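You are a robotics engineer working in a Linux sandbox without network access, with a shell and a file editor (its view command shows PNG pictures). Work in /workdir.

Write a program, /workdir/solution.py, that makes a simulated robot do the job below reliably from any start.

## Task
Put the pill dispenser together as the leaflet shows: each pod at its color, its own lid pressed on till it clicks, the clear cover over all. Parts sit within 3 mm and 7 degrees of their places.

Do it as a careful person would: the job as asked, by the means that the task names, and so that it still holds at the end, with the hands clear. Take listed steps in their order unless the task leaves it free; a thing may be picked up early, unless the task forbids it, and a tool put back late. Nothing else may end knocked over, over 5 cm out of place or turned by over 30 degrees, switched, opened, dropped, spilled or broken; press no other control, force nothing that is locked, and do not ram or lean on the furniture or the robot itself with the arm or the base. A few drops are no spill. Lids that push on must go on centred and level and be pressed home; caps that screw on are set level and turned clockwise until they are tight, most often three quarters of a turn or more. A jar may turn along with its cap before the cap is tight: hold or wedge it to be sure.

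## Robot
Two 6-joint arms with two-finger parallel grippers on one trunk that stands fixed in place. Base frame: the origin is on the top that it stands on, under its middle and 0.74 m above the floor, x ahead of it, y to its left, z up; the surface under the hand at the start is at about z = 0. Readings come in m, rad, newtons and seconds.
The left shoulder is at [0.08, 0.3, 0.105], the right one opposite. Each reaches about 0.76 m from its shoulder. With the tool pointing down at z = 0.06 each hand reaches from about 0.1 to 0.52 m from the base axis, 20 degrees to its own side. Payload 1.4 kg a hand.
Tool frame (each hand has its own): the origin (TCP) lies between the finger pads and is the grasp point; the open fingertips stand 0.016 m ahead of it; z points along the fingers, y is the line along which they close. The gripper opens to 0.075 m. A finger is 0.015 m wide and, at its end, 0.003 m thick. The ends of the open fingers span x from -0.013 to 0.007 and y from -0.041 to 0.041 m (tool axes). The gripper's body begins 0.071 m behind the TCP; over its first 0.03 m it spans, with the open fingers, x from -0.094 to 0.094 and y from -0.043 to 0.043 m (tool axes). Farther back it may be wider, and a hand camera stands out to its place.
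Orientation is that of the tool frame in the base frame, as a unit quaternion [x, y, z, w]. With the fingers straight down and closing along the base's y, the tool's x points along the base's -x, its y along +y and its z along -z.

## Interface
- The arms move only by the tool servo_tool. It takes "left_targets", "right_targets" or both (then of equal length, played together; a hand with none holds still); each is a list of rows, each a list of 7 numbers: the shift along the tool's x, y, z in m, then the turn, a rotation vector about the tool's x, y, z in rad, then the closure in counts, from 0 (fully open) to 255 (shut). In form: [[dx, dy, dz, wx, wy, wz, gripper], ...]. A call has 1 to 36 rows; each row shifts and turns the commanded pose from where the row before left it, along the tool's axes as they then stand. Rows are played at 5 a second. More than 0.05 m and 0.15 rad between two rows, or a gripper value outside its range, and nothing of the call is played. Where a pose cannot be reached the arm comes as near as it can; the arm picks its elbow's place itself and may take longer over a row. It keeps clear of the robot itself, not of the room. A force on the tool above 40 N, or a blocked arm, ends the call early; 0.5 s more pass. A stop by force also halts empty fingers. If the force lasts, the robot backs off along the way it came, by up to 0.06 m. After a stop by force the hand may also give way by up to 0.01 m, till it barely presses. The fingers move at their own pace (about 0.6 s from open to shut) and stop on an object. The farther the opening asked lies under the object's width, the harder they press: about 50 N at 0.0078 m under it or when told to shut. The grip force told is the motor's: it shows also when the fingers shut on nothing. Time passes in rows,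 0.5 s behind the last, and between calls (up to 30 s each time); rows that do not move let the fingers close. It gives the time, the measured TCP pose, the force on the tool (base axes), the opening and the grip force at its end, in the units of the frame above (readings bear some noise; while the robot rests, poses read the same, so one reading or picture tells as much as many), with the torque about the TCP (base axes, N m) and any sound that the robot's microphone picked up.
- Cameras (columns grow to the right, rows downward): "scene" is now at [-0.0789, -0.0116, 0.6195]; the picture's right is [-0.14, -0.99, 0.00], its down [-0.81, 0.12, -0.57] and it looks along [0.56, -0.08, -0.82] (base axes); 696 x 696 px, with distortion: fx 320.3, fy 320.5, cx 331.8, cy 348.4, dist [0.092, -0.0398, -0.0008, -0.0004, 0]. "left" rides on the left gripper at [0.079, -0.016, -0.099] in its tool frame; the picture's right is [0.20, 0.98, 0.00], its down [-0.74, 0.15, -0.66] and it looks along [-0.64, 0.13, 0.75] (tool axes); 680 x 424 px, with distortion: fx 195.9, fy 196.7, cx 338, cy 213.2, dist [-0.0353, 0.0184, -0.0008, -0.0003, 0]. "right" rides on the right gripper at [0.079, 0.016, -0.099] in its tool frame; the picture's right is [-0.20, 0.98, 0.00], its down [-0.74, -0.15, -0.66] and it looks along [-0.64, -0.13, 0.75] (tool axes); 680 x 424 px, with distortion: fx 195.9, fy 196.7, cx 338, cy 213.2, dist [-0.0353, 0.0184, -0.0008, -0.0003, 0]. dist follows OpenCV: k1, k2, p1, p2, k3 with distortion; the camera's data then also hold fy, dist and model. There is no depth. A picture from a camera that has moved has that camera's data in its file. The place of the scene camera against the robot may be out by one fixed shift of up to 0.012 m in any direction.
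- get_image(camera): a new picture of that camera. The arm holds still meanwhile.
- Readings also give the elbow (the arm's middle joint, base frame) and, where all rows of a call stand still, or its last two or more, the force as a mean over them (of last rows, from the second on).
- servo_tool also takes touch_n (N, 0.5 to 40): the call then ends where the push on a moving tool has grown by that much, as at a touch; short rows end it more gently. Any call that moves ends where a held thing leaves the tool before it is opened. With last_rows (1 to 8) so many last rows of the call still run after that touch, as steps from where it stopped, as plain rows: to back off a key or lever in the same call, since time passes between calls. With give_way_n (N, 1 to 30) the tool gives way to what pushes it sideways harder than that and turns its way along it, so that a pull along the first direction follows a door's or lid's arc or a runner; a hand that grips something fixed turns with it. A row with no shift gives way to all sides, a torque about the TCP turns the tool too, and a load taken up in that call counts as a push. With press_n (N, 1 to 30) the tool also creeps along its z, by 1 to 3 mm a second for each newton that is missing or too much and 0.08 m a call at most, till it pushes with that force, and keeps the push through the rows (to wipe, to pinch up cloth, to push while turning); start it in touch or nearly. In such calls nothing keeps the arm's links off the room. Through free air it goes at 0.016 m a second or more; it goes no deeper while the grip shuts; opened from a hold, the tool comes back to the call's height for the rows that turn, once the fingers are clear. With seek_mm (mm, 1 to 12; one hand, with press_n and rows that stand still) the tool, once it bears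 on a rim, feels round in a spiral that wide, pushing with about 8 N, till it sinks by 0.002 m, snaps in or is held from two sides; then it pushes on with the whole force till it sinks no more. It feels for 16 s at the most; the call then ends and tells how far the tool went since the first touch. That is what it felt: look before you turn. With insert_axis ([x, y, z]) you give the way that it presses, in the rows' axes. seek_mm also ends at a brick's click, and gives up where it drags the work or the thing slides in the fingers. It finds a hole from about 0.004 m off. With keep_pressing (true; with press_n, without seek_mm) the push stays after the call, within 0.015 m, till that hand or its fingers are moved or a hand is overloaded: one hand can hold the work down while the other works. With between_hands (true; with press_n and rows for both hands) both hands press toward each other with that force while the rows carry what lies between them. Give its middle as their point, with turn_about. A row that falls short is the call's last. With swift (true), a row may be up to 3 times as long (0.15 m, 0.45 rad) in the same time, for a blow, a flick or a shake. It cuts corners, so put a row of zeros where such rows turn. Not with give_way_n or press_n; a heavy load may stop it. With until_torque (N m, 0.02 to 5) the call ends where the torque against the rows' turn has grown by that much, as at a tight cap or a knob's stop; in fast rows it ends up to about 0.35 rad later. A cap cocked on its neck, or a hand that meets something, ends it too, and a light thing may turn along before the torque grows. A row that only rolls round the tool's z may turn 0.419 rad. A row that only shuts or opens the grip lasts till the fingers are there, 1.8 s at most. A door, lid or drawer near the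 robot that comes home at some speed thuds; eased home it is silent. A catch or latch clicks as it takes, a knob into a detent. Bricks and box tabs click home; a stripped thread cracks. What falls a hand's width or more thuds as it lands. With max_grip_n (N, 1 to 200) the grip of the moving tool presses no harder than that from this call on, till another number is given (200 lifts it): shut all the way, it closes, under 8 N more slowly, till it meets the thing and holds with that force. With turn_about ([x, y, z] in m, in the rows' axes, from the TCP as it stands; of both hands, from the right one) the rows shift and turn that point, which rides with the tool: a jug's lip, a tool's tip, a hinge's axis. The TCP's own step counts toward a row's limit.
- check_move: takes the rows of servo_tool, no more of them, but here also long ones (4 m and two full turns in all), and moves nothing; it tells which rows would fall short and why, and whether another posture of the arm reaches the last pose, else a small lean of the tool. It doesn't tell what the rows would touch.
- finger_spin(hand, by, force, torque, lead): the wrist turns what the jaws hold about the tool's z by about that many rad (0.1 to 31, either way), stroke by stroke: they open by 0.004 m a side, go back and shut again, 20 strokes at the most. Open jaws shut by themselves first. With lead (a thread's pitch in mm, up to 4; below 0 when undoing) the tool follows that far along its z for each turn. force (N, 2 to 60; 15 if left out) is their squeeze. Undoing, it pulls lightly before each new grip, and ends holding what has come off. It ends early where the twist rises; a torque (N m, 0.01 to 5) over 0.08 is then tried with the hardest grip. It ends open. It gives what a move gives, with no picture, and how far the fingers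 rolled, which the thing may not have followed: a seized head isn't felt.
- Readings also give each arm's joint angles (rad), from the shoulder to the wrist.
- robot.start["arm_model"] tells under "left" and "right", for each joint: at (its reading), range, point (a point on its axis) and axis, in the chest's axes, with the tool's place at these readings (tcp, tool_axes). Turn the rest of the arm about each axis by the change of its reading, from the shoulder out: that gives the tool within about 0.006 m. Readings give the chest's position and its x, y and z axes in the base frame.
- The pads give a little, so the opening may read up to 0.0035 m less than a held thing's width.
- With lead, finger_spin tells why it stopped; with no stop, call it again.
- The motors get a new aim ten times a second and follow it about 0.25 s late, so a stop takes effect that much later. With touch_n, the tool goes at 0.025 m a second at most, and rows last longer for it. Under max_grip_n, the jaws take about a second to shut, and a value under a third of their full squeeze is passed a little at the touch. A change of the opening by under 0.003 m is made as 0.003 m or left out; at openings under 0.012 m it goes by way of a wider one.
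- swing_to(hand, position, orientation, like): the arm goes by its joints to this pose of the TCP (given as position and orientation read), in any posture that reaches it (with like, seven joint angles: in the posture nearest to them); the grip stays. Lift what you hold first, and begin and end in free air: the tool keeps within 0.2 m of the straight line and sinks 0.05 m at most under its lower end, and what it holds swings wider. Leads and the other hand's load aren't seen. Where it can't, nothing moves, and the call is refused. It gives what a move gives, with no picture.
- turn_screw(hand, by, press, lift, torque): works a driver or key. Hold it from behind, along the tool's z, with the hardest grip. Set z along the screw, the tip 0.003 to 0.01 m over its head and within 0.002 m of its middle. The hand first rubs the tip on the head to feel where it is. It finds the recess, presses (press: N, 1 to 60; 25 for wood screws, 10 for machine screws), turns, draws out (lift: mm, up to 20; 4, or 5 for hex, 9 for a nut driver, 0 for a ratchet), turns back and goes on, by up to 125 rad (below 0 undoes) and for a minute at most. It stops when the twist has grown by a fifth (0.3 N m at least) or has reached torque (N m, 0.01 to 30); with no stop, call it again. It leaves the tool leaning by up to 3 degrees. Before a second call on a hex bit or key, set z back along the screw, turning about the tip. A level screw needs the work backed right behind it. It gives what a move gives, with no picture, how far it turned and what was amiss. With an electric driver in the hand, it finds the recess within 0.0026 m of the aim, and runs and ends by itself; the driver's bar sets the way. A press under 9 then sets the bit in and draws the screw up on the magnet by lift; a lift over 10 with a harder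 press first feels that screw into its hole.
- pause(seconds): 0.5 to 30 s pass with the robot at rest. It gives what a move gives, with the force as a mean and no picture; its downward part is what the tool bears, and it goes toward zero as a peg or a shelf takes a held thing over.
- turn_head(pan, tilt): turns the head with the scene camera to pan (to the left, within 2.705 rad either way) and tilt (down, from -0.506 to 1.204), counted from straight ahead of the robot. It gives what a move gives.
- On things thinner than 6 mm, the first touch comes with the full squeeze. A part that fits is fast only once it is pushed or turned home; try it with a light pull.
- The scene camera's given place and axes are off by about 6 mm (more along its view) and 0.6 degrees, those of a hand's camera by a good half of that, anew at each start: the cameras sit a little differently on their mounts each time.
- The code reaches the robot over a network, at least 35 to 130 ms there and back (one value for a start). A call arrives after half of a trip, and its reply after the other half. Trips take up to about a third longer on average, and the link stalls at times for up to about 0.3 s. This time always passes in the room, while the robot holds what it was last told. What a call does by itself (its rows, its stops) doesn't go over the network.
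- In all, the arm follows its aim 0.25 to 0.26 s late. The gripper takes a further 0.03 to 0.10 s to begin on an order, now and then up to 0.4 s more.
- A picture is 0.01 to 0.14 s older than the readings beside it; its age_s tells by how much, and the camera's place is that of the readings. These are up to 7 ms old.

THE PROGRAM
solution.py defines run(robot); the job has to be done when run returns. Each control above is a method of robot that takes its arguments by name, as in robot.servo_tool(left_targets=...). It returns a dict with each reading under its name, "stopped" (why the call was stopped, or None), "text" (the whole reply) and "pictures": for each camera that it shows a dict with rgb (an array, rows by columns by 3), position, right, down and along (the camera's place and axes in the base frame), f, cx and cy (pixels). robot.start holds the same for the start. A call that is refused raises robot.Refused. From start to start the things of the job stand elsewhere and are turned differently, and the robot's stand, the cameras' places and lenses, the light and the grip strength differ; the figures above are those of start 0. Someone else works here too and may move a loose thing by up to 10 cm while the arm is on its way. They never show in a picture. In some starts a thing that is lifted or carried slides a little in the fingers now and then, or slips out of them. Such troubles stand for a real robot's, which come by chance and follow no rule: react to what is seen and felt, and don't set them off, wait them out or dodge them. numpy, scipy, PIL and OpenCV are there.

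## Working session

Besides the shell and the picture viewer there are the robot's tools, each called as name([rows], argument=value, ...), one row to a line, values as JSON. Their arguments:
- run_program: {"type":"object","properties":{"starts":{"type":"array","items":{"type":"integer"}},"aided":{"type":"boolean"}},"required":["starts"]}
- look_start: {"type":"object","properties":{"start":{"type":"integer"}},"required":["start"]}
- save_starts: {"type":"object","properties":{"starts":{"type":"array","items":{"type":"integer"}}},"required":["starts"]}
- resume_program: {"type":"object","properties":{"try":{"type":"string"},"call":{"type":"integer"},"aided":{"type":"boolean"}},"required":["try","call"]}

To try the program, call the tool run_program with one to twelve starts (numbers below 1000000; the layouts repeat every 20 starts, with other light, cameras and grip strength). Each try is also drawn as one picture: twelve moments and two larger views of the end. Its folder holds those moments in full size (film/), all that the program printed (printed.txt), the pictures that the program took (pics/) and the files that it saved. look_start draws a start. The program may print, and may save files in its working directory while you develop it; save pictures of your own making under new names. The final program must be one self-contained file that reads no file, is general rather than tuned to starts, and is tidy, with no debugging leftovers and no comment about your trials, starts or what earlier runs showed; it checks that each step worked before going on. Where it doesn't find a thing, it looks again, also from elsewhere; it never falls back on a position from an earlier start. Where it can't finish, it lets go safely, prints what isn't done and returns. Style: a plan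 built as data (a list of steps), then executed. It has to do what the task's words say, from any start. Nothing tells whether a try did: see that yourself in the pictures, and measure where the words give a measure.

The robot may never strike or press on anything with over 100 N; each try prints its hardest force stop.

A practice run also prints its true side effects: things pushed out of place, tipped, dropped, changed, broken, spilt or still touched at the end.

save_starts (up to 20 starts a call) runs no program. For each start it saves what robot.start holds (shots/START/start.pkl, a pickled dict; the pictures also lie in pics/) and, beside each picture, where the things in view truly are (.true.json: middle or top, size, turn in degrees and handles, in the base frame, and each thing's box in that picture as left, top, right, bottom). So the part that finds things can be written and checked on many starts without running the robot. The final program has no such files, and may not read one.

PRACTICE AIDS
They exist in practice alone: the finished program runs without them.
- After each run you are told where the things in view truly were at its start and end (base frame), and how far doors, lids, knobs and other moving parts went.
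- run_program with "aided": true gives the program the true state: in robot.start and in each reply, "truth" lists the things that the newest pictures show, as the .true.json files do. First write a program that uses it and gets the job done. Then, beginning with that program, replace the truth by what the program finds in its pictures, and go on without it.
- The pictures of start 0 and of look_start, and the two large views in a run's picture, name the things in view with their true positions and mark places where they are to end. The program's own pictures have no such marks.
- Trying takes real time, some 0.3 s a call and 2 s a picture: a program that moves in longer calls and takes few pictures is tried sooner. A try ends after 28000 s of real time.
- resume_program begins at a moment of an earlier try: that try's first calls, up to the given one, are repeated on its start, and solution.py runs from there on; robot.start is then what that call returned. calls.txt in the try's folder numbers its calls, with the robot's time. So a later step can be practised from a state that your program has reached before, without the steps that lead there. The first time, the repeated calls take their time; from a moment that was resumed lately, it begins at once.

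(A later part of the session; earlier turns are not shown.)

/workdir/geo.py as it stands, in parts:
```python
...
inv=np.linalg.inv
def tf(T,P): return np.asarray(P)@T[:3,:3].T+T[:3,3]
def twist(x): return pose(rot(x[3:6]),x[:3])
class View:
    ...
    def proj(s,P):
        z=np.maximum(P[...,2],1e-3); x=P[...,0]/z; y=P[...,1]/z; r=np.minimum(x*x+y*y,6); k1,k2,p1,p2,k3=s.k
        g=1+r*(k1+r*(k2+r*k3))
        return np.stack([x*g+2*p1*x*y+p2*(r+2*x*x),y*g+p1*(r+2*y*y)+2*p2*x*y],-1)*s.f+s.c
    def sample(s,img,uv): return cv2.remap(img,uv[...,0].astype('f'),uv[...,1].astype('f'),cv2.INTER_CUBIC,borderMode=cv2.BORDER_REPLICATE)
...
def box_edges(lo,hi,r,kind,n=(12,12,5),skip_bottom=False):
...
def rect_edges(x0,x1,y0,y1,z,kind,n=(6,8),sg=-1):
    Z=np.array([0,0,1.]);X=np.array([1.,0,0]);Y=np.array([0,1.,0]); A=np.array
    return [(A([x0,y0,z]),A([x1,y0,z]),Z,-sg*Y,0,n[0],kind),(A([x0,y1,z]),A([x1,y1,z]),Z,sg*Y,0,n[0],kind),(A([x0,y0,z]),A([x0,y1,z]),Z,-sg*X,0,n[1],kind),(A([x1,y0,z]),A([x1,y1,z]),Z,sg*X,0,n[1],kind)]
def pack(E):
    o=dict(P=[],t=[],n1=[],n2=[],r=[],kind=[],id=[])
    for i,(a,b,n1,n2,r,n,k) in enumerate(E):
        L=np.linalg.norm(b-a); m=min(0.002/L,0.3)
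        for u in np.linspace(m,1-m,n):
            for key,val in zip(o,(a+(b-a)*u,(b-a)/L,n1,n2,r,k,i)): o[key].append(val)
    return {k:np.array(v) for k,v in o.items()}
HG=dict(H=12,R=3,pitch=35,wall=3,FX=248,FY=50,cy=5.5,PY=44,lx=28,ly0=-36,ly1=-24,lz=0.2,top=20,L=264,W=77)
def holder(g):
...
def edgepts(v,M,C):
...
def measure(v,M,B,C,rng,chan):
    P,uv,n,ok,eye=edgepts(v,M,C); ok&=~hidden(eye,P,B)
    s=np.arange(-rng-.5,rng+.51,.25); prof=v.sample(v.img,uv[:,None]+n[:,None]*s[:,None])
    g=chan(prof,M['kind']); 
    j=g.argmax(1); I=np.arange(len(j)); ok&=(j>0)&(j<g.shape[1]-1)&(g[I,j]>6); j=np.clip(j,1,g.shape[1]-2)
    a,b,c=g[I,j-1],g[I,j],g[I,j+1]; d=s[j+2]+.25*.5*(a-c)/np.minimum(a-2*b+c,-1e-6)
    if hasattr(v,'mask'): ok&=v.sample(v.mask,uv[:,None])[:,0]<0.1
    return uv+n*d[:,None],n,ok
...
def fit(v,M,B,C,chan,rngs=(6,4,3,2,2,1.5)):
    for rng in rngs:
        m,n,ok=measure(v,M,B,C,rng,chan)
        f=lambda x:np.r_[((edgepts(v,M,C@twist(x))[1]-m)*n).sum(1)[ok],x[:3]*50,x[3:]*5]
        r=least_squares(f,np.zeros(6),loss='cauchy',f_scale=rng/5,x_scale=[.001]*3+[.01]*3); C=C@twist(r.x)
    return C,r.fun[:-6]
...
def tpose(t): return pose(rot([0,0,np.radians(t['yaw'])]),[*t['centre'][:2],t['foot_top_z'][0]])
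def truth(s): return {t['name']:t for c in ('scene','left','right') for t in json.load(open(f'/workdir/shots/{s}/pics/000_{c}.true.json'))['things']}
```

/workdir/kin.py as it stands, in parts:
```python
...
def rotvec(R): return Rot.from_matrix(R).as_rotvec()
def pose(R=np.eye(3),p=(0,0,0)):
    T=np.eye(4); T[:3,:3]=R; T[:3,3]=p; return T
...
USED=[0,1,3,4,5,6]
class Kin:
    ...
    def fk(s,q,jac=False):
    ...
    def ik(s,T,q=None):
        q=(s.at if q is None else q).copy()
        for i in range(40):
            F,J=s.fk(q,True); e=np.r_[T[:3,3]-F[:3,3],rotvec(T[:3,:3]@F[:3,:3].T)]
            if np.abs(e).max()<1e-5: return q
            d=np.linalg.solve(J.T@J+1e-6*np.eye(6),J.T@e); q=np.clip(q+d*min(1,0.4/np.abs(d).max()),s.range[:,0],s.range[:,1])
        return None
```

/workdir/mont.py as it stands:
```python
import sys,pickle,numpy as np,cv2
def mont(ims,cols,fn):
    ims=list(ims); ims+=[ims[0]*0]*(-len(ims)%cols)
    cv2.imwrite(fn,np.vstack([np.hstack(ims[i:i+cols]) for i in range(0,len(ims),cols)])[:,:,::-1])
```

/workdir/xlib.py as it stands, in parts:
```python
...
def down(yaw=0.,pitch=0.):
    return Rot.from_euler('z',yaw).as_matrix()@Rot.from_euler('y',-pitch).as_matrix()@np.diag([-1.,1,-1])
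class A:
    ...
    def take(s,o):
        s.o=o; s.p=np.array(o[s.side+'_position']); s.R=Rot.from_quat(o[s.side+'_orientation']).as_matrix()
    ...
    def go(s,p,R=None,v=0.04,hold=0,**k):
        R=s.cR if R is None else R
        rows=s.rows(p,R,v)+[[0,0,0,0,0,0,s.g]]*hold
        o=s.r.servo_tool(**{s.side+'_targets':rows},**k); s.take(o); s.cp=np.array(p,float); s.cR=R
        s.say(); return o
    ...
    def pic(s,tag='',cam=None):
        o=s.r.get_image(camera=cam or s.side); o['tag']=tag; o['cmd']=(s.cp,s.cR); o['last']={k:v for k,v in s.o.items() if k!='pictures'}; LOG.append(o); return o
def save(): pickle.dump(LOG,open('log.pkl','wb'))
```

View /workdir/v/a.png

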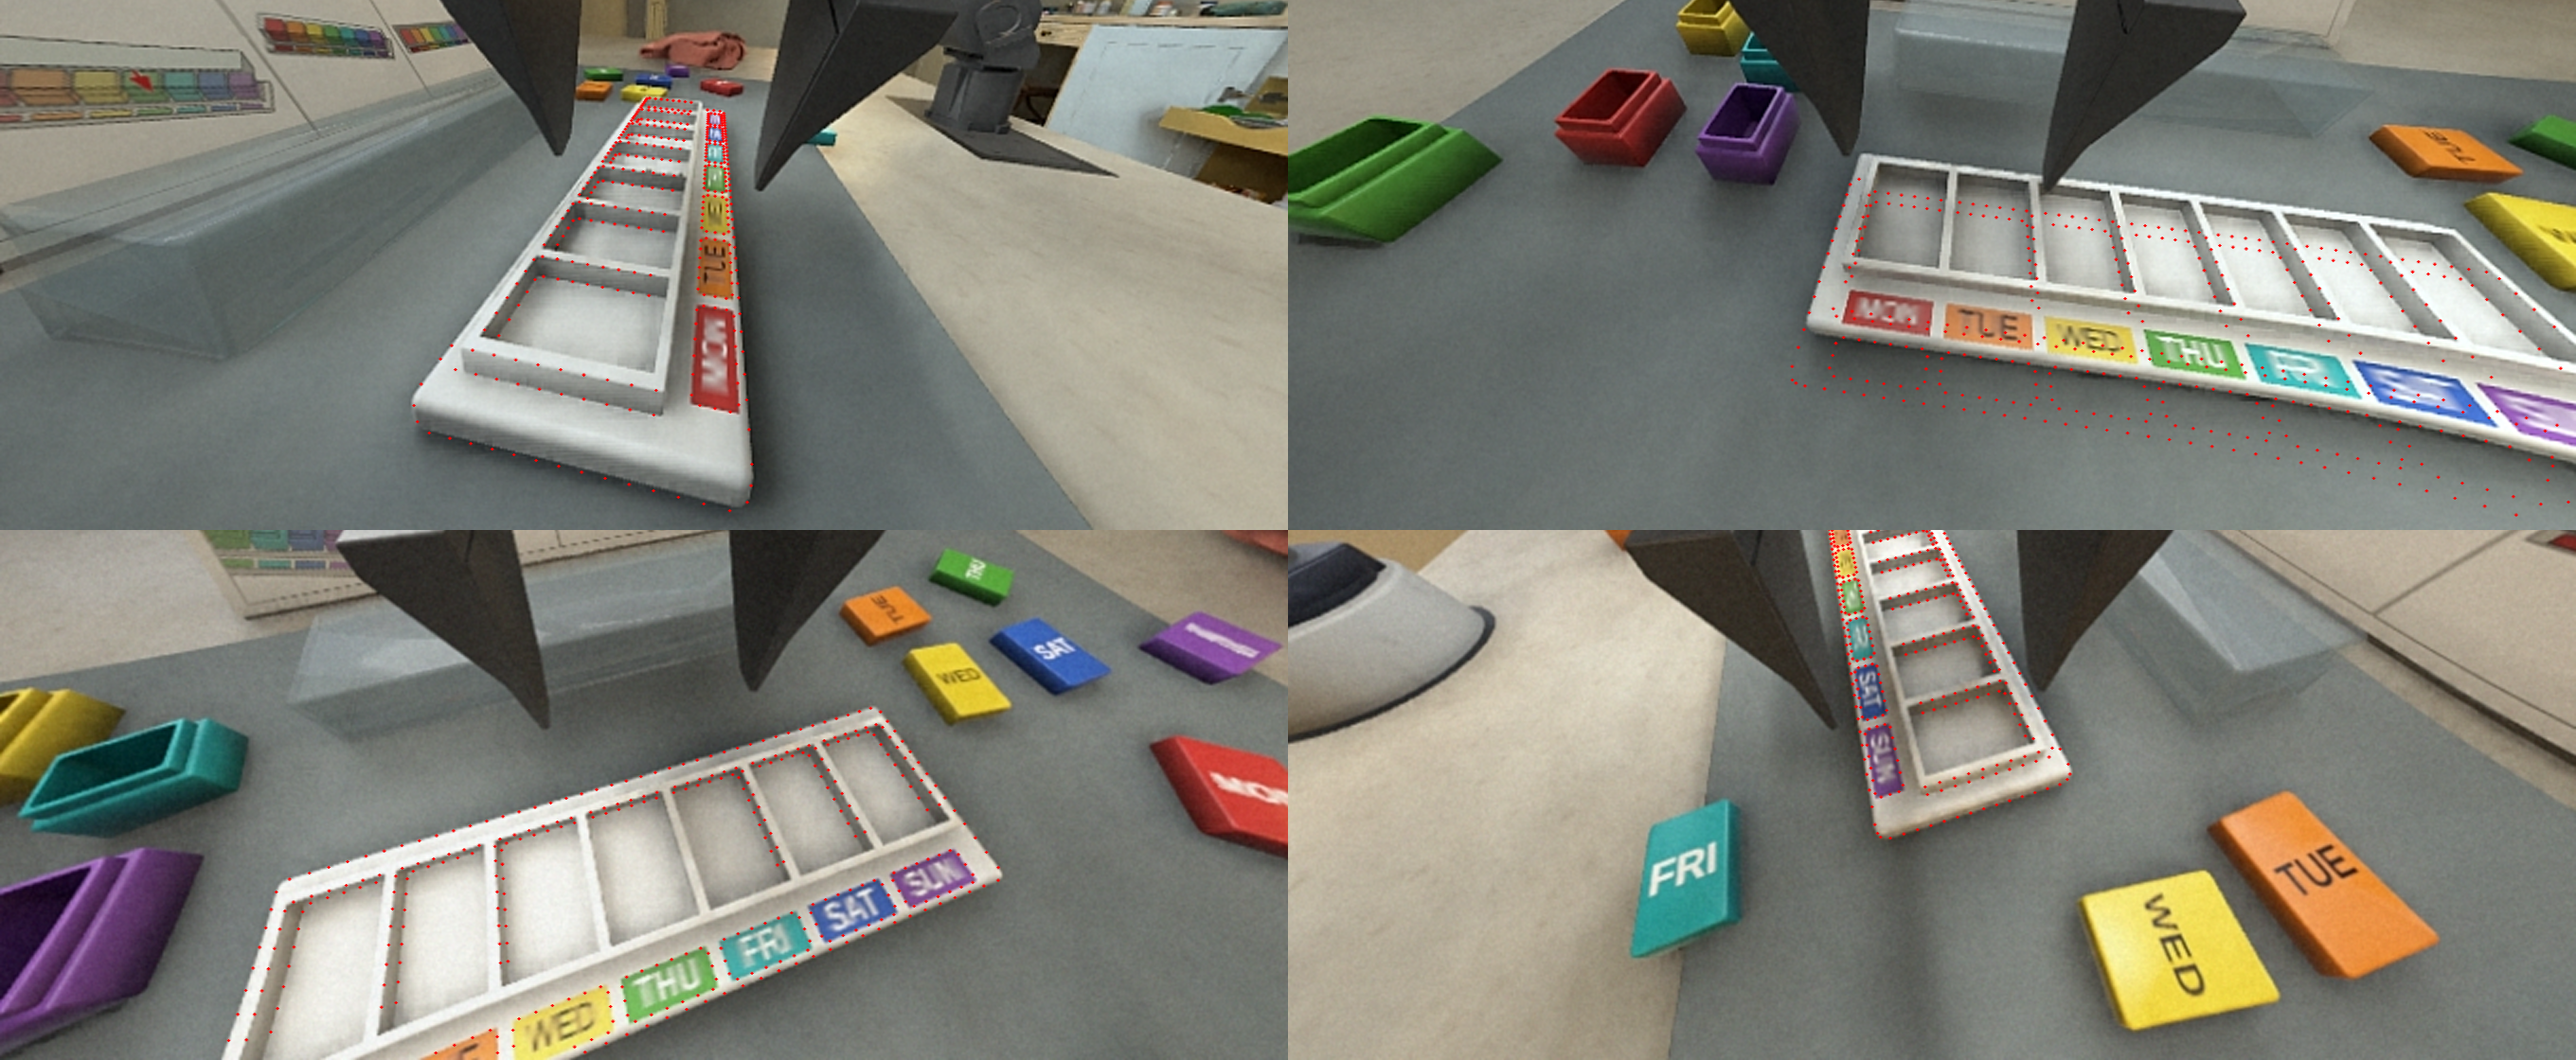

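```bash
cd /workdir; cat xlib.py > solution.py; cat >> solution.py <<'E'
def run(robot):
    L=A(robot,'left'); R=A(robot,'right')
    A.say=lambda s:None
    def v(a,p,Rm,tag='',hold=2):
        a.go(p,Rm,hold=hold); a.pic(tag)
    v(R,[0.34,-0.13,0.07],down(1.64,0.1))
    p=np.array([0.34,-0.10,0.06]); v(R,p,None,'s')
    for ax in range(3):
        for d in (1,1,1,1,1,-1,-1,-1,-1,-1,-1,-1):
            p=p.copy(); p[ax]+=d*1e-3; v(R,p,None,'s',hold=0)
    for i in range(3):
        R.take(robot.pause(seconds=1)); R.pic('s')
    v(R,[0.41,-0.12,0.08],down(2.2,0.0),'back')
    v(R,[0.39,-0.08,0.08],down(2.4,0.0),'back')
    v(R,[0.31,-0.12,0.06],down(1.2,0.0),'back')
    R.go([0.25,-0.12,0.1],down(1.2,0.0))
    R.go([0.15,-0.12,0.07],down(1.57,0.0))
    for g in (0,60,110,170,255):
        R.g=g; v(R,R.cp,None,'fing',hold=5)
    R.g=0;R.go([0.3,-0.3,0.1],down(0.,0.0))
    L.go([0.15,0.12,0.1],down(-1.57,0.0))
    for g in (0,60,110,170,255):
        L.g=g; v(L,L.cp,None,'fing',hold=5)
    save()
E
```

```text
(no output)
```

run_program(starts=[0], aided=true)

```text
start 0: the program ran to its end; ended at 78 s after 112 calls; force stops 0; side effects: none; picture: runs/005_start0/film.png
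truly, at the start (base frame, m): red pill pod middle [0.357, 0.209, 0.02], turned -82.0 degrees; orange pill pod middle [0.133, 0.107, 0.014], turned 87.0 degrees; yellow pill pod middle [0.447, 0.215, 0.02], turned -83.0 degrees; green pill pod middle [0.308, 0.271, 0.02], turned -88.0 degrees; teal pill pod middle [0.419, 0.154, 0.02], turned -167.0 degrees; blue pill pod middle [0.208, 0.225, 0.02], turned -63.0 degrees; purple pill pod middle [0.362, 0.144, 0.02], turned -84.0 degrees; dispenser cover middle [0.46, -0.034, 0.026], turned -86.0 degrees; red pod lid middle [0.314, -0.298, 0.011], turned -122.0 degrees; orange pod lid middle [0.44, -0.217, 0.011], turned 7.0 degrees; yellow pod lid middle [0.388, -0.225, 0.011], turned -92.0 degrees; green pod lid middle [0.46, -0.297, 0.011], turned -51.0 degrees; teal pod lid middle [0.237, -0.173, 0.011], turned 8.0 degrees; blue pod lid middle [0.393, -0.29, 0.011], turned -83.0 degrees; purple pod lid middle [0.38, -0.376, 0.011], turned 15.0 degrees; pill pod holder middle [0.335, -0.043, 0.016], turned -86.0 degrees
truly, at the end (base frame, m): red pill pod middle [0.357, 0.209, 0.02], turned -82.0 degrees; orange pill pod middle [0.133, 0.107, 0.014], turned 87.0 degrees; yellow pill pod middle [0.447, 0.215, 0.02], turned -83.0 degrees; green pill pod middle [0.308, 0.271, 0.02], turned -88.0 degrees; teal pill pod middle [0.419, 0.154, 0.02], turned -167.0 degrees; blue pill pod middle [0.208, 0.225, 0.02], turned -63.0 degrees; purple pill pod middle [0.362, 0.144, 0.02], turned -84.0 degrees; dispenser cover middle [0.46, -0.034, 0.026], turned -86.0 degrees; red pod lid middle [0.314, -0.298, 0.011], turned -122.0 degrees; orange pod lid middle [0.44, -0.217, 0.011], turned 7.0 degrees; yellow pod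 lid middle [0.388, -0.225, 0.011], turned -92.0 degrees; green pod lid middle [0.46, -0.297, 0.011], turned -51.0 degrees; teal pod lid middle [0.237, -0.173, 0.011], turned 8.0 degrees; blue pod lid middle [0.393, -0.29, 0.011], turned -83.0 degrees; purple pod lid middle [0.38, -0.376, 0.011], turned 15.0 degrees; pill pod holder middle [0.335, -0.043, 0.016], turned -86.0 degrees
```

```bash
cd /workdir; cat > g2.py <<'E'
from geo import *
np.set_printoptions(suppress=True,linewidth=200)
V0,Cs0,g=pickle.load(open('g1.pkl','rb'))
g=dict(HG,H=12,R=2,wall=3.6,FX=248.6,FY=49.2,cy=5.55,PY=43.3,lx=30.2,ly0=-36.1,ly1=-25.1)
L=pickle.load(open('runs/005_start0/log.pkl','rb')); M,B=holder(g)
d=pickle.load(open('shots/0/start.pkl','rb')); K=Kin(d['arm_model']['right'],np.array(d['chest position']))
TH=tpose(truth(0)['pill pod holder']); TH2=V0[13].T@Cs0[13]
t0=None
for l in L:
    if l['tag']!='s': continue
    v=View(l['pictures']['right']); v.mask=V0[13].mask
    C,r=fit(v,M,B,inv(v.T)@TH2,hchan,(4,3,2,1.5)); o=l['last']
    Mm=pose(Rot.from_quat(o['right_orientation']).as_matrix(),o['right_position'])
    if t0 is None: X=inv(Mm)@v.T
    Tv=TH2@inv(C)@inv(X); Tp=v.T@inv(X); cp,cR=l['cmd']
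    if t0 is None: t0=cp
    q=np.array(o['right_joint angles'])[USED]; qc=K.ik(pose(cR,cp)); qm=K.ik(Mm)
    print(((cp-t0)*1e3).round(0),'read',((Mm[:3,3]-t0)*1e3).round(1),'pic-read',((Tp-Mm)[:3,3]*1e3).round(1),'vis-pic',((Tv-Tp)[:3,3]*1e3).round(1),np.degrees(rotvec(Tv[:3,:3]@Tp[:3,:3].T)).round(1),'dq',((q-qc)*1e3).round().astype(int))
E
python3 g2.py
```

```text
[0. 0. 0.] read [ 0.9 -1.5  1.7] pic-read [ 0.  0. -0.] vis-pic [-0.5 -0.5  0.2] [-0.3 -0.1  0.4] dq [ -3   0  -6  10   3 -12]
[1. 0. 0.] read [ 1.  -1.8  1.3] pic-read [ 0.1  0.  -0.1] vis-pic [-0.6 -0.3  0.3] [-0.3  0.   0.4] dq [-1 -1 -2  9  3 -8]
[2. 0. 0.] read [ 2.6 -1.4  1.7] pic-read [-0.  -0.3 -0. ] vis-pic [-1.   0.6  0.5] [-0.3 -0.   0.6] dq [-2 -2 -3  8  3 -9]
[3. 0. 0.] read [ 3.1 -1.1  1.4] pic-read [-0.  -0.3 -0. ] vis-pic [-1.1  0.6  0.6] [-0.3 -0.1  0.6] dq [-1 -1 -1  7  3 -7]
[4. 0. 0.] read [ 3.4 -1.   1. ] pic-read [ 0.2 -0.1  0.2] vis-pic [-1.2  0.6  0.5] [-0.3 -0.1  0.6] dq [ 1 -3 -1  6  3 -5]
[5. 0. 0.] read [ 3.6 -1.3  1. ] pic-read [ 0.2 -0.2  0.2] vis-pic [-1.4  1.   0.4] [-0.3 -0.1  0.6] dq [ 1 -6  5  4  3 -3]
[4. 0. 0.] read [ 3.5 -1.3  1.1] pic-read [ 0.2 -0.1  0.2] vis-pic [-1.3  0.9  0.4] [-0.3 -0.2  0.6] dq [ 1 -3  1  6  3 -5]
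[3. 0. 0.] read [ 2.6 -1.   0.6] pic-read [ 0.1 -0.3  0.2] vis-pic [-0.8  0.2 -0.1] [-0.3  0.   0.5] dq [ 1 -1  1  7  3 -7]
[2. 0. 0.] read [ 1.1 -2.4 -1.3] pic-read [ 0.  -0.3 -0.2] vis-pic [-0.7  0.5 -0.2] [-0.4  0.   0.5] dq [ 0  2  5  5  3 -7]
[1. 0. 0.] read [ 0.6 -1.3 -0.6] pic-read [-0.1 -0.2 -0.1] vis-pic [ 0.2 -0.7 -0.4] [-0.4  0.1  0.4] dq [-1  3  1  4  3 -8]
[0. 0. 0.] read [ 0.6 -0.9  0.1] pic-read [ 0.1 -0.1  0.1] vis-pic [ 0.  -0.9 -0.4] [-0.4  0.1  0.3] dq [-1  1 -3  5  3 -9]
[-1.  0.  0.] read [-0.6 -0.7  0.1] pic-read [ 0.3 -0.4 -0.1] vis-pic [ 0.1 -0.9 -0.3] [-0.4  0.2  0.4] dq [-1  3 -3  7  3 -9]
[-2.  0.  0.] read [-0.6 -0.7  0.1] pic-read [ 0.2 -0.4 -0.1] vis-pic [-0.  -1.  -0.3] [-0.4  0.1  0.3] dq [ -2   6  -7   8   3 -11]
[-2.  1.  0.] read [-1.2 -0.4  0.2] pic-read [ 0.  -0.2 -0.2] vis-pic [ 0.3 -0.9 -0.4] [-0.4  0.   0.3] dq [ -2   4  -4   7   2 -11]
[-2.  2.  0.] read [-1.6  0.1 -0.1] pic-read [ 0.3  0.  -0.1] vis-pic [-0.  -1.1 -0.3] [-0.4  0.1  0.3] dq [ -4   2  -1   6   2 -11]
[-2.  3.  0.] read [-2.5  1.3 -0.4] pic-read [ 0.4 -0.2 -0. ] vis-pic [-0.  -1.  -0.3] [-0.4  0.   0.3] dq [ -2   0   2   4   2 -10]
[-2.  4.  0.] read [-2.7  2.1 -0.4] pic-read [ 0.3 -0.4 -0.1] vis-pic [-0.  -1.1  0. ] [-0.4  0.   0.3] dq [ -1  -2   5   3   2 -10]
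[-2.  5.  0.] read [-0.7  4.2  1. ] pic-read [ 0.3 -0.2 -0. ] vis-pic [-0.2 -1.   0.4] [-0.4 -0.2  0.3] dq [ -3   0  -4   4   2 -10]
[-2.  4.  0.] read [-0.7  3.9  1.3] pic-read [ 0.4 -0.1 -0.1] vis-pic [-0.3 -0.7  0.2] [-0.4 -0.1  0.4] dq [-1  0 -6  5  2 -8]
[-2.  3.  0.] read [-1.4  2.5  0.2] pic-read [ 0.2 -0.  -0.1] vis-pic [-0.4 -0.3 -0.1] [-0.4 -0.1  0.5] dq [ 0  2 -3  4  2 -6]
[-2.  2.  0.] read [-1.4  2.4  0.1] pic-read [0.2 0.1 0. ] vis-pic [-0.5 -0.5 -0.1] [-0.4  0.   0.4] dq [ 2  5 -6  4  2 -4]
[-2.  1.  0.] read [-1.3  1.9 -0.1] pic-read [-0.1 -0.5  0.1] vis-pic [-0.6  0.4 -0.3] [-0.4  0.   0.5] dq [ 3  7 -8  5  2 -2]
[-2.  0.  0.] read [-2.6  0.1 -0.7] pic-read [-0.1 -0.6 -0.3] vis-pic [-0.7  1.  -0.2] [-0.4  0.   0.6] dq [ 3  6 -4  6  3  0]
[-2. -1.  0.] read [-2.2 -0.8 -0.3] pic-read [ 0.  -0.4  0.1] vis-pic [-1.   0.8 -0.5] [-0.4  0.   0.6] dq [ 2  5 -6  6  3  3]
[-2. -2.  0.] read [-2.9 -1.6 -0.2] pic-read [ 0.4 -0.3 -0.2] vis-pic [-1.2  0.9 -0.5] [-0.4  0.1  0.6] dq [ 4  5 -7  7  3  5]
[-2. -2.  1.] read [-3.  -1.5  0.3] pic-read [ 0.5 -0.3 -0.1] vis-pic [-1.1  0.7 -0.7] [-0.4  0.1  0.6] dq [ 4  5 -4  5  3  5]
[-2. -2.  2.] read [-3.  -1.5  0.3] pic-read [ 0.5 -0.3 -0.1] vis-pic [-1.1  0.7 -0.6] [-0.4  0.   0.6] dq [ 4  5 -1  1  3  5]
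[-2. -2.  3.] read [-2.3 -2.4  0.4] pic-read [ 0.1 -0.  -0.1] vis-pic [-0.9  0.7 -0.6] [-0.4  0.2  0.6] dq [ 2  6  2 -2  3  5]
[-2. -2.  4.] read [-2.  -2.1  1.2] pic-read [-0.2 -0.3  0.1] vis-pic [-0.8  0.9 -1.1] [-0.4  0.1  0.6] dq [ 2  7  5 -6  3  5]
[-2. -2.  5.] read [-1.5 -2.3  2.6] pic-read [-0.2 -0.4 -0.2] vis-pic [-1.   1.3 -0.8] [-0.3 -0.1  0.6] dq [ 0  4  5 -8  3  3]
[-2. -2.  4.] read [-1.5 -2.5  2.5] pic-read [-0.1 -0.4 -0.1] vis-pic [-1.1  1.2 -0.7] [-0.3 -0.1  0.6] dq [ 0  3  1 -4  3  3]
[-2. -2.  3.] read [-1.8 -2.4  2.4] pic-read [-0.1 -0.4 -0.1] vis-pic [-1.   1.  -0.7] [-0.3 -0.   0.5] dq [0 2 0 0 3 5]
[-2. -2.  2.] read [-3.  -2.8  1.4] pic-read [ 0.3 -0.3 -0.2] vis-pic [-0.9  0.6 -0.5] [-0.3  0.1  0.5] dq [0 1 2 1 3 5]
[-2. -2.  1.] read [-3.3 -2.8  0.7] pic-read [ 0.2 -0.5 -0.1] vis-pic [-1.1  0.4 -0.4] [-0.3  0.   0.5] dq [2 1 1 5 3 5]
[-2. -2.  0.] read [-3.  -3.1  0.5] pic-read [ 0.2 -0.4 -0. ] vis-pic [-1.1  0.8 -0.4] [-0.4  0.   0.6] dq [ 0  0 -2  7  3  5]
[-2. -2. -1.] read [-3.7 -3.5 -0.9] pic-read [ 0.2 -0.2 -0.2] vis-pic [-1.   0.5 -0.3] [-0.4  0.2  0.5] dq [ 0 -1  2  8  3  5]
[-2. -2. -2.] read [-3.4 -3.3 -1. ] pic-read [ 0.  -0.3 -0.1] vis-pic [-0.8  0.6 -0.5] [-0.3  0.   0.5] dq [ 0 -2 -1 10  3  5]
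[-2. -2. -2.] read [-3.4 -3.3 -1. ] pic-read [ 0.  -0.3 -0.1] vis-pic [-0.8  0.6 -0.5] [-0.3  0.   0.5] dq [ 0 -2 -1 10  3  5]
[-2. -2. -2.] read [-3.4 -3.3 -1. ] pic-read [ 0.  -0.3 -0.1] vis-pic [-0.9  0.6 -0.5] [-0.3 -0.   0.5] dq [ 0 -2 -1 10  3  5]
[-2. -2. -2.] read [-3.4 -3.3 -1. ] pic-read [ 0.  -0.3 -0.1] vis-pic [-0.9  0.6 -0.5] [-0.3  0.   0.5] dq [ 0 -2 -1 10  3  5]
```

```bash
cd /workdir; cat > g3.py <<'E'
from geo import *
np.set_printoptions(suppress=True,linewidth=200)
Xs={}
for side in('left','right'):
    X=[]
    for s in range(20):
        d=pickle.load(open(f'shots/{s}/start.pkl','rb')); v=View(d['pictures'][side])
        X.append(inv(pose(Rot.from_quat(d[side+'_orientation']).as_matrix(),d[side+'_position']))@v.T)
    X=np.array(X); Xs[side]=X.mean(0); print(X.mean(0)[:3].round(4),X.std(0).max())
L=[l for l in pickle.load(open('runs/005_start0/log.pkl','rb')) if l['tag']=='fing']
ims=[]
def grid(rgb,x0=170,y0=165,w=350,h=190,z=2.8):
    im=cv2.resize((255*(rgb[y0:y0+h,x0:x0+w]/255.)**.6).astype('uint8'),None,fx=z,fy=z,interpolation=cv2.INTER_CUBIC); return im
for i in (0,2,5,7):
    l=L[i]; side=list(l['pictures'])[0]; v=View(l['pictures'][side]); w=l['last'][side+'_opening']; im=grid(v.rgb)
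    for sg in(-1,1):
      for z in (0,0.016):
        p=v.proj(tf(inv(Xs[side]),[0,sg*w/2,z])); cv2.circle(im,tuple(((p+.5-[170,165])*2.8).astype(int)),3,(255,0,0),-1)
    ims.append(im)
print([l['last'][list(l['pictures'])[0]+'_opening'] for l in L])
top=np.vstack([np.hstack(ims[:2]),np.hstack(ims[2:])])
st=[cv2.resize(pickle.load(open(f'shots/{s}/start.pkl','rb'))['pictures']['left']['rgb'][170:230,260:400],(392,168),interpolation=cv2.INTER_CUBIC) for s in range(10)]
mont([np.vstack([top,np.hstack(st[:5]),np.hstack(st[5:])])],1,'v/a.png')
E
python3 g3.py
```

```text
[[ 0.2033 -0.7384 -0.643   0.0786]
 [ 0.9791  0.1537  0.133  -0.0157]
 [ 0.0007 -0.6566  0.7542 -0.0982]] 0.001242268071706022
[[-0.2032 -0.7383 -0.6432  0.0797]
 [ 0.9791 -0.1534 -0.1332  0.0179]
 [-0.0003 -0.6568  0.7541 -0.0986]] 0.001292941280167605
[0.075, 0.057, 0.043, 0.025, 0.0, 0.075, 0.057, 0.043, 0.025, 0.0]
```

View /workdir/v/a.png

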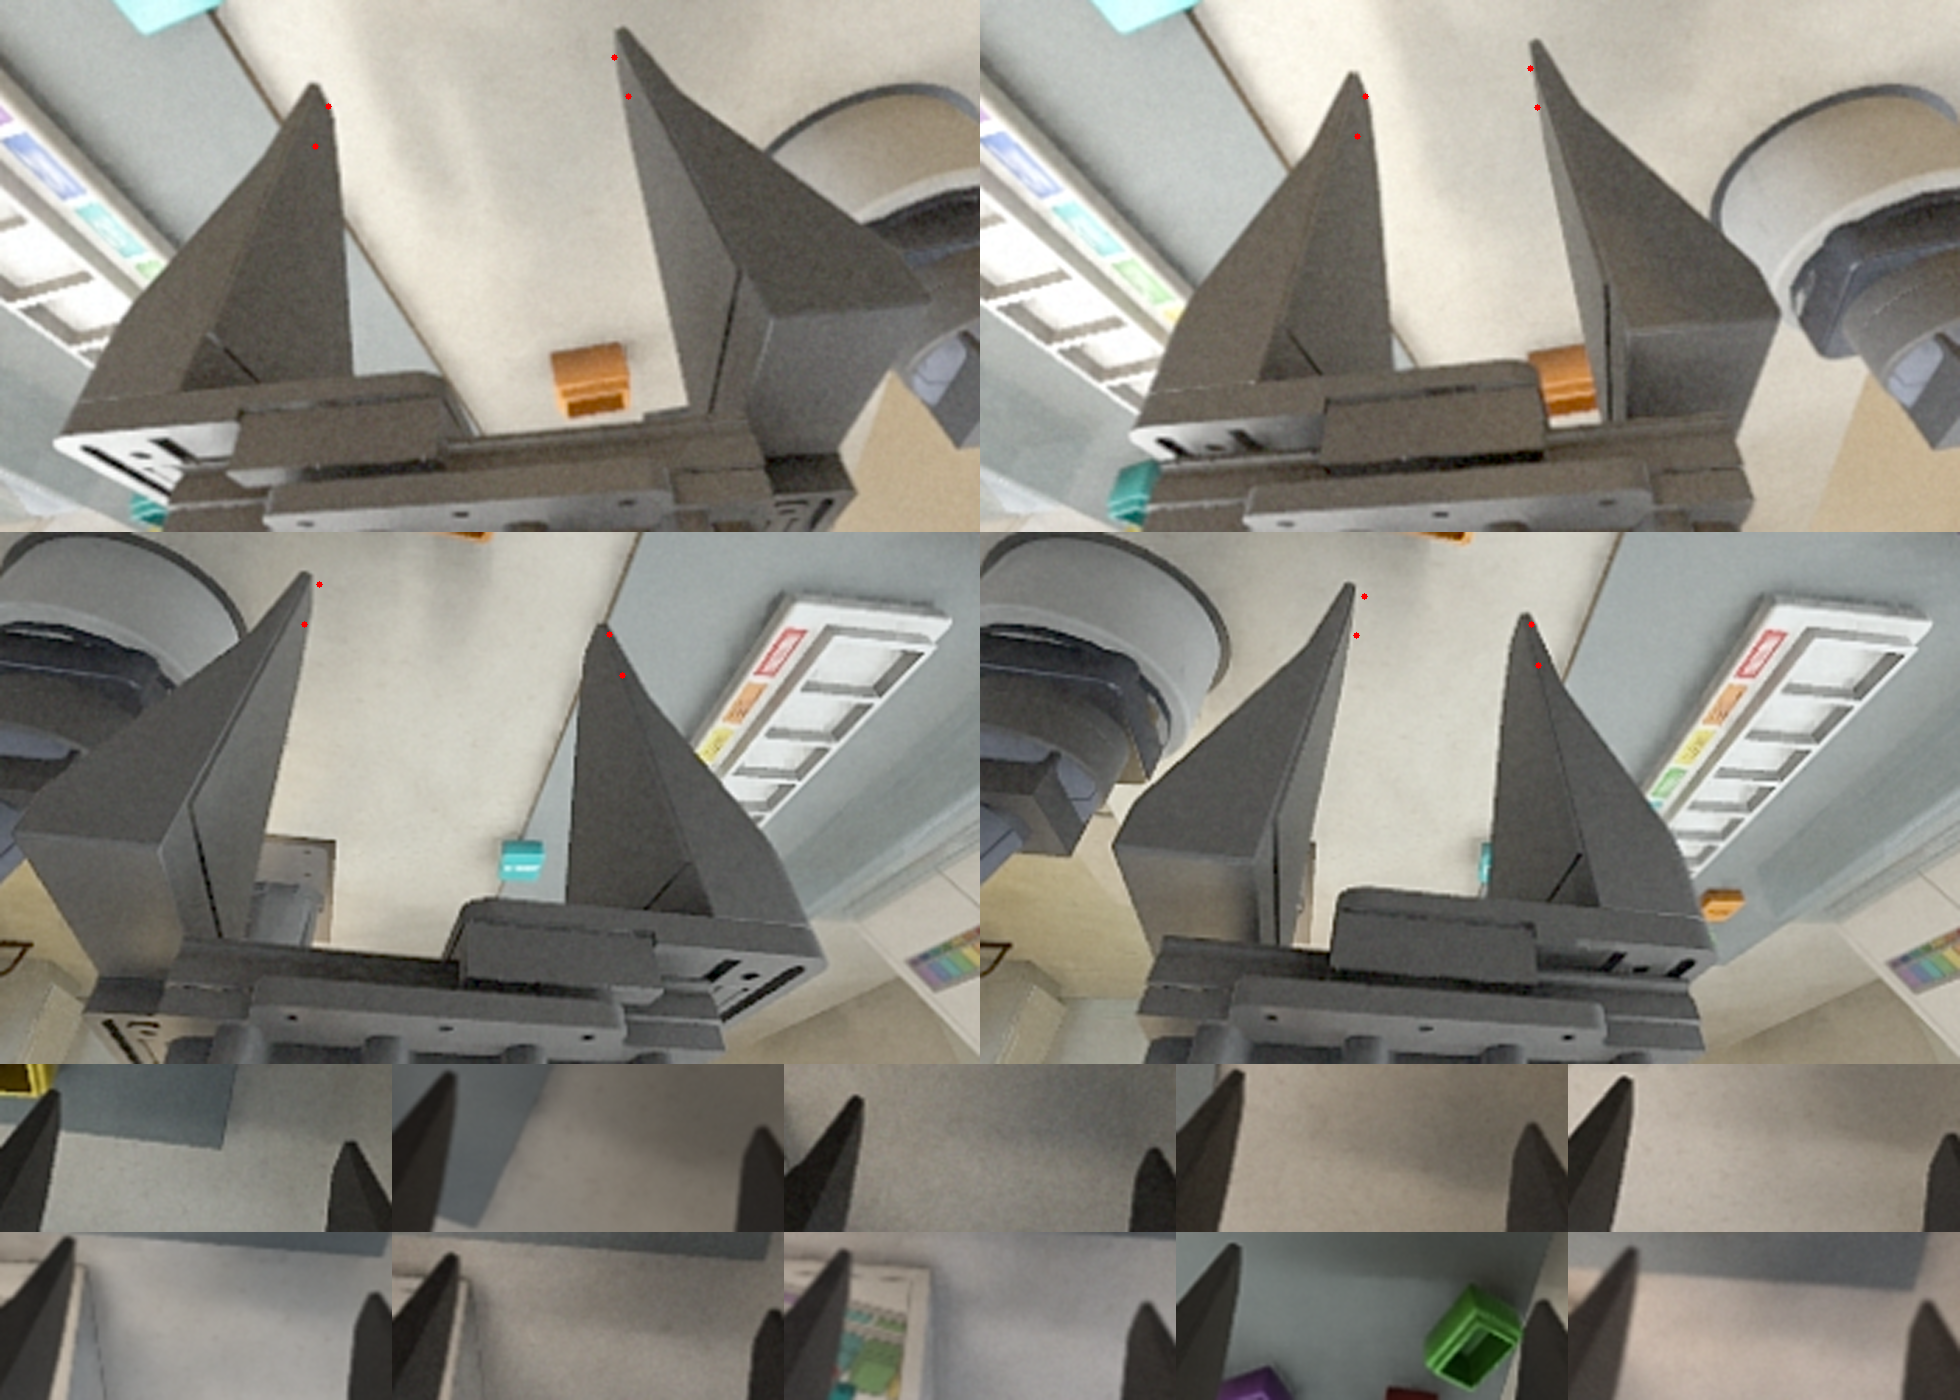

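```bash
cd /workdir; cat > g4.py <<'E'
from geo import *
from scipy.sparse import lil_matrix
np.set_printoptions(suppress=True,linewidth=200)
Xl=pose(Rot.from_matrix([[0.2033,-0.7384,-0.643],[0.9791,0.1536,0.133],[0,-0.6567,0.7542]]).as_matrix(),[0.079,-0.016,-0.0987])
Xr=np.diag([1,-1,1,1.])@Xl@np.diag([-1,1,1,1.]); X0=dict(left=Xl,right=Xr)
obs=[]
for s in range(20):
    d=pickle.load(open(f'shots/{s}/start.pkl','rb'))
    for k,side in enumerate(X0): obs.append((2*s+k,side,View(d['pictures'][side]),0.075))
for l,g in zip([l for l in pickle.load(open('runs/005_start0/log.pkl','rb')) if l['tag']=='fing'],(0,60,110,170,255)*2):
    side=list(l['pictures'])[0]; obs.append((int(side=='right'),side,View(l['pictures'][side]),0.075*(1-g/255)))
v=obs[0][2]
def tri(a,b,sg):
    a=(np.array(a)-[0,532])/2.8+[169.5,164.5]; b=(np.array(b)-[980,532])/2.8+[169.5,164.5]
    X=pose(p=[0.002,-0.000,0.002])@Xl
    return least_squares(lambda P:np.r_[v.proj(tf(inv(X),P+[0,sg*.0375,0]))-a,v.proj(tf(inv(X),P+[0,sg*.0213,0]))-b],[0,0,0.]).x
A=[((248,935),(1307,940)),((313,600),(1356,608)),((311,575),(1355,584)),((302,572),(1346,582)),((255,650),(1302,655)),((35,800),(1130,812))]
B=[((567,900),(1490,892)),((586,655),(1510,645)),((599,626),(1520,615)),((608,626),(1529,615)),((655,700),(1568,692)),((780,860),(1672,835))]
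F=np.array([[tri(a,b,-1) for a,b in A],[tri(a,b,1) for a,b in B]]); print((F*1e3).round(1).tolist()); F0=F.copy()
N=[14,4,2,8,12]
def pts(F,side,w,x,v):
    G=F+np.array([[0,-w/2,0],[0,w/2,0]])[:,None]; G=G*[1,1 if side=='left' else -1,1]
    C=inv(pose(p=x[:3])@X0[side]@twist(np.r_[0,0,0,x[3:]]))
    P=np.concatenate([g[i]+np.linspace(.15,.85,n)[:,None]*(g[i+1]-g[i]) for g in G for i,n in enumerate(N)])
    T=np.concatenate([np.tile(g[i+1]-g[i],(n,1))*sg for g,sg in zip(G,(1,-1)) for i,n in enumerate(N)])
    uv=v.proj(tf(C,P)); t=v.proj(tf(C,P+T*.01))-uv; t/=np.linalg.norm(t,axis=1)[:,None]
    return uv,np.c_[-t[:,1],t[:,0]]*(1 if side=='left' else -1)
XS=np.zeros((40,6))
for i,side,v,w in obs[:40]:
    y=np.log(cv2.GaussianBlur(v.img.mean(2),(0,0),1)+10); best=-1e9
    for x in np.stack(np.meshgrid(*[np.arange(-6,6.1,1.5)*1e-3]*3),-1).reshape(-1,3):
        uv,n=pts(F,side,w,np.r_[x,0,0,0],v); sc=np.tanh(3*(v.sample(y,(uv+n*1.5)[None])-v.sample(y,(uv-n*1.5)[None]))).sum()
        if sc>best: best=sc; XS[i,:3]=x
for rng in (4,3,2,2):
    me=[]
    for i,side,v,w in obs:
        uv,n=pts(F,side,w,XS[i],v); s=np.arange(-rng-.5,rng+.51,.125); y=v.sample(cv2.GaussianBlur(v.img.mean(2),(0,0),.7),uv[:,None]+n[:,None]*s[:,None]); g=y[:,8:]-y[:,:-8]; j=g.argmax(1)
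        me.append((uv+n*s[j+4][:,None],n,(g.max(1)>5)&(j>0)&(j<g.shape[1]-1)))
    def f(z):
        F=z[:36].reshape(2,6,3)*1e-3; XS=z[36:].reshape(-1,6)*1e-3
        return np.concatenate([((pts(F,side,w,XS[i],v)[0]-m)*n).sum(1)*ok for (i,side,v,w),(m,n,ok) in zip(obs,me)]+[(XS*([100]*3+[60]*3)).ravel(),(F-F0).ravel()*50])
    S=lil_matrix((len(obs)*80+276,276))
    for k,o in enumerate(obs): S[k*80:k*80+80,:36]=1; S[k*80:k*80+80,36+6*o[0]:42+6*o[0]]=1
    for k in range(276): S[len(obs)*80+k,(k+36)%276]=1
    from scipy.optimize._numdiff import approx_derivative
    z=np.r_[F.ravel(),XS.ravel()]*1e3
    for it in range(3):
        r=f(z); J=approx_derivative(f,z,'2-point',abs_step=1e-3,sparsity=S).toarray(); W=1/(1+(r/(rng/5))**2); W[-276:]=1
        z-=np.linalg.solve(J.T@(J*W[:,None]),J.T@(W*r))
    F=z[:36].reshape(2,6,3)*1e-3; XS=z[36:].reshape(-1,6)*1e-3; print(np.median(abs(r)),np.percentile(abs(r),90))
print((F*1e3).round(1).tolist()); print((XS.mean(0)*1e3).round(2),(XS.std(0)*1e3).round(2)); print((XS[:6]*1e3).round(1)); print(np.linalg.norm(XS[:,:3],axis=1).round(4))
E
time python3 g4.py
cat > g5.py <<'E'
from geo import *
V,CH,_=pickle.load(open('g1.pkl','rb')); tr=truth(0); TH=tpose(tr['pill pod holder'])
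def pod(g):
    g={k:v*1e-3 for k,v in g.items()}
    body=([-.015,-.021,0],[.015,.021,g['h']],g['r']); neck=([-g['nx']/2,-g['ny']/2,.01],[g['nx']/2,g['ny']/2,g['top']],g['rn'])
    E=box_edges(*body,0,(10,14,6))+box_edges(*neck,0,(10,14,0),True)+rect_edges(-g['ix']/2,g['ix']/2,-g['iy']/2,g['iy']/2,g['top'],1,(8,12))+rect_edges(-g['nx']/2,g['nx']/2,-g['ny']/2,g['ny']/2,g['top']-.3*g['rn'],1,(8,12),1)+rect_edges(-g['nx']/2,g['nx']/2,-g['ny']/2,g['ny']/2,g['h'],3,(8,12),1)
    return pack(E),[body,neck]
def lid(g):
    g={k:v*1e-3 for k,v in g.items()}; body=([-g['w']/2,-.021,0],[g['w']/2,.021,g['h']],g['r']); c=g['c']
    return pack(box_edges(*body,0,(10,14,3))+rect_edges(-.015+c,.015-c,-.021+c,.021-c,g['h']-c,1,(8,12),1)),[]
def chan(p,kind):
    c=p-p.mean(2,keepdims=True); d=c[:,:-4]-c[:,4:]; y=p.mean(2)
    return np.where((kind==0)[:,None],np.linalg.norm(d,axis=2),y[:,:-4]-y[:,4:])
for mk,g,word in((pod,dict(h=21,r=1.5,nx=25,ny=37,top=28,rn=.5,ix=21,iy=33),'pill pod'),(lid,dict(w=30,h=11,r=1.2,c=.3),'pod lid')):
    M,B=mk(g); O=[]
    for i,v in enumerate(V[:18]):
        j=i if i in CH and i not in(7,8) else (1 if i in(2,3,7,8) else 6 if i<9 else 11 if i<17 else 13); Tc=TH@inv(CH[j])@inv(V[j].T)@v.T
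        for n,t in tr.items():
            if not n.endswith(word): continue
            C=inv(Tc)@tpose(t); uv=v.proj(C[:3,3])
            if np.linalg.norm(C[:3,3])>.2 or not(50<uv[0]<630 and 35<uv[1]<200): continue
            C,r=fit(v,M,B,C,chan,(6,5,4,3,2,2))
            if np.median(abs(r))<.35: O.append([v,C])
    keys=list(g)
    for it in range(3):
        M,B=mk(g); me=[measure(v,M,B,C,[2.5,2,1.5][it],chan) for v,C in O]
        def f(x):
            M,_=mk({k:g[k]+d for k,d in zip(keys,x)}); X=x[len(keys):].reshape(-1,6)*([1e-3]*3+[1e-2]*3)
            return np.concatenate([((edgepts(v,M,C@twist(xx))[1]-m[0])*m[1]).sum(1)[m[2]] for (v,C),xx,m in zip(O,X,me)])
        r=least_squares(f,np.zeros(len(keys)+6*len(O)),loss='cauchy',f_scale=0.5,max_nfev=8); g={k:g[k]+d for k,d in zip(keys,r.x)}
        for o,xx in zip(O,r.x[len(keys):].reshape(-1,6)): o[1]=o[1]@twist(xx*([1e-3]*3+[1e-2]*3))
        print(len(O),{k:round(float(x),2) for k,x in g.items()},np.median(abs(r.fun)))
E
time python3 g5.py
```

```text
[[[-41.6, -0.6, -47.8], [-5.1, -2.6, 21.8], [0.9, -3.6, 23.9], [1.0, -6.0, 24.2], [-12.9, -13.7, 8.5], [2.4, -28.1, -49.2]], [[-56.2, 1.7, -25.4], [-7.7, -2.6, 20.7], [3.4, -3.2, 19.4], [4.1, -1.0, 19.1], [3.1, 5.7, -6.8], [11.4, 13.2, -49.1]]]
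0.14336745554888597 0.427280745259084
0.13095689335059607 0.3972148811737133
0.1244877102144559 0.3718532552717797
0.12246512243088674 0.3734464374195495
[[[-54.0, -2.6, -37.5], [-9.3, 0.1, 13.5], [4.4, -0.6, 18.6], [6.0, -3.0, 16.6], [5.9, -7.8, -10.4], [5.9, -25.0, -51.8]], [[-48.3, 1.8, -32.7], [-7.1, -0.4, 15.3], [4.7, 0.1, 17.6], [8.0, 1.2, 14.1], [8.1, 5.9, -12.6], [8.8, 19.5, -47.1]]]
[-0.19 -0.22  0.35  0.03  1.97  0.08] [2.82 2.   3.23 2.8  1.96 4.  ]
[[ 5.   2.3 -3.7  3.   2.2  0.5]
 [-1.   1.  -0.1  2.1  4.4  4. ]
 [-2.3  0.5  0.9 -1.9  3.1  1.3]
 [ 3.8 -4.5 -3.2  1.3  2.6  5.6]
 [ 4.9 -2.8 -1.8  2.4  2.2 -0.5]
 [-0.7  1.1  1.2  3.9  0.6 11.7]]
[0.0066 0.0014 0.0025 0.0067 0.0059 0.0018 0.0076 0.0033 0.0071 0.0046 0.0033 0.0071 0.0068 0.0058 0.0027 0.009  0.0011 0.0079 0.0053 0.0056 0.0046 0.0026 0.0041 0.0014 0.0041 0.003  0.0028 0.0045
 0.0041 0.0046 0.0058 0.0034 0.0028 0.0036 0.0017 0.0051 0.0033 0.0009 0.0048 0.003 ]
12 {'h': 22.01, 'r': 0.79, 'nx': 25.67, 'ny': 38.05, 'top': 28.56, 'rn': 1.58, 'ix': 20.3, 'iy': 32.8} 0.20853407213710645
12 {'h': 22.54, 'r': 0.79, 'nx': 25.86, 'ny': 37.92, 'top': 29.25, 'rn': 2.21, 'ix': 19.62, 'iy': 32.26} 0.22804356621998867
12 {'h': 22.23, 'r': 0.55, 'nx': 25.52, 'ny': 37.78, 'top': 28.82, 'rn': 1.71, 'ix': 19.98, 'iy': 32.54} 0.2076337113742825
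5 {'w': 29.72, 'h': 12.6, 'r': 2.48, 'c': -0.37} 0.16634300072946107
5 {'w': 30.07, 'h': 11.84, 'r': 2.52, 'c': 0.38} 0.17564790839765665
5 {'w': 29.97, 'h': 12.64, 'r': 2.54, 'c': -0.39} 0.17907997169433187
real	0m13.839s
user	0m15.024s
sys	0m0.248s

real	0m11.642s
user	0m15.314s
sys	0m0.088s
```

```bash
cd /workdir; cat > g6.py <<'E'
from geo import *
np.set_printoptions(suppress=True,linewidth=200,precision=2)
d=pickle.load(open('shots/0/start.pkl','rb'))
for side in('left','right'):
    K=Kin(d['arm_model'][side],np.array(d['chest position'])); D=[];T=[]
    for l in pickle.load(open('runs/005_start0/log.pkl','rb'))+pickle.load(open('runs/004_start0/log.pkl','rb')):
        if side not in l['pictures']: continue
        o=l['last']; cp,cR=l['cmd']; q=np.array(o[side+'_joint angles'])[USED]; qc=K.ik(pose(cR,cp),q)
        if qc is None: continue
        D.append(q-qc); T.append(K.fk(q,True)[1].T@np.r_[o[side+'_ft_force'],o[side+'_ft_torque']])
    D=np.array(D);T=np.array(T)
    for j in range(6): print(side,j,np.polyfit(D[:,j],T[:,j],1),'corr %.2f'%np.corrcoef(D[:,j],T[:,j])[0,1],'dq',np.percentile(D[:,j],[5,50,95])*1e3,'tau',np.percentile(T[:,j],[5,50,95]))
# colours
H={}
for s in range(20):
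    d=pickle.load(open(f'shots/{s}/start.pkl','rb'))
    for c in('scene','left','right'):
        hsv=cv2.cvtColor(d['pictures'][c]['rgb'].astype('f')/255,cv2.COLOR_RGB2HSV)
        for t in json.load(open(f'shots/{s}/pics/000_{c}.true.json'))['things']:
            if not(t['name'].endswith('pill pod') or t['name'].endswith('lid')): continue
            a,b,e,f=t['box']
            if a<0 or b<0 or e>=hsv.shape[1] or (c!='scene' and f>190) or s==8: continue
            w=(e-a)//5;h=(f-b)//5; p=hsv[b+h:f-h,a+w:e-w].reshape(-1,3); 
            if np.percentile(p[:,1],40)<.35: continue
            hh=(p[:,0]+40)%360-40; H.setdefault(t['name'],[]).append([np.median(hh),np.median(p[:,1]),np.median(p[:,2])])
for n in sorted(H): a=np.array(H[n]); print(n,len(a),'hue',np.percentile(a[:,0],[0,5,50,95,100]).round(),'sat',np.percentile(a[:,1],[0,5,50]),'val',np.percentile(a[:,2],[0,50,100]))
E
python3 g6.py
```

```text
left 0 [15.08  0.04] corr 0.27 dq [-3.56  1.17  3.25] tau [-0.13  0.03  0.26]
left 1 [-32.02  -0.06] corr -0.36 dq [-10.24  -5.82   5.33] tau [-0.47 -0.04  0.78]
left 2 [123.57  -0.46] corr 0.56 dq [-3.47  4.44 14.96] tau [-1.84 -0.15  2.03]
left 3 [-107.8     0.15] corr -0.87 dq [-13.94   2.27   9.49] tau [-1.34  0.06  1.52]
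left 4 [ 0.04 -0.03] corr 0.00 dq [-9.08 -5.51  8.29] tau [-0.18 -0.01  0.09]
left 5 [ 4.57 -0.01] corr 0.27 dq [-11.8    1.06   5.28] tau [-0.16 -0.03  0.16]
right 0 [38.33  0.06] corr 0.34 dq [-4.18  0.    2.83] tau [-0.41  0.08  0.39]
right 1 [-26.5    0.03] corr -0.30 dq [-9.14  1.52  6.29] tau [-0.64 -0.14  0.75]
right 2 [57.85 -0.31] corr 0.31 dq [-8.26 -0.61 11.43] tau [-1.75 -0.94  1.85]
right 3 [-38.8   -0.15] corr -0.24 dq [-7.94  5.12  9.54] tau [-1.36 -0.69  1.4 ]
right 4 [ 7.38 -0.01] corr 0.25 dq [-6.9   2.73  4.05] tau [-0.2  -0.02  0.23]
right 5 [ 1.43 -0.05] corr 0.09 dq [-12.97  -0.42  10.29] tau [-0.23 -0.1   0.19]Traceback (most recent call last):
  File "/workdir/g6.py", line 21, in <module>
    a,b,e,f=t['box']
            ~^^^^^^^
KeyError: 'box'
```

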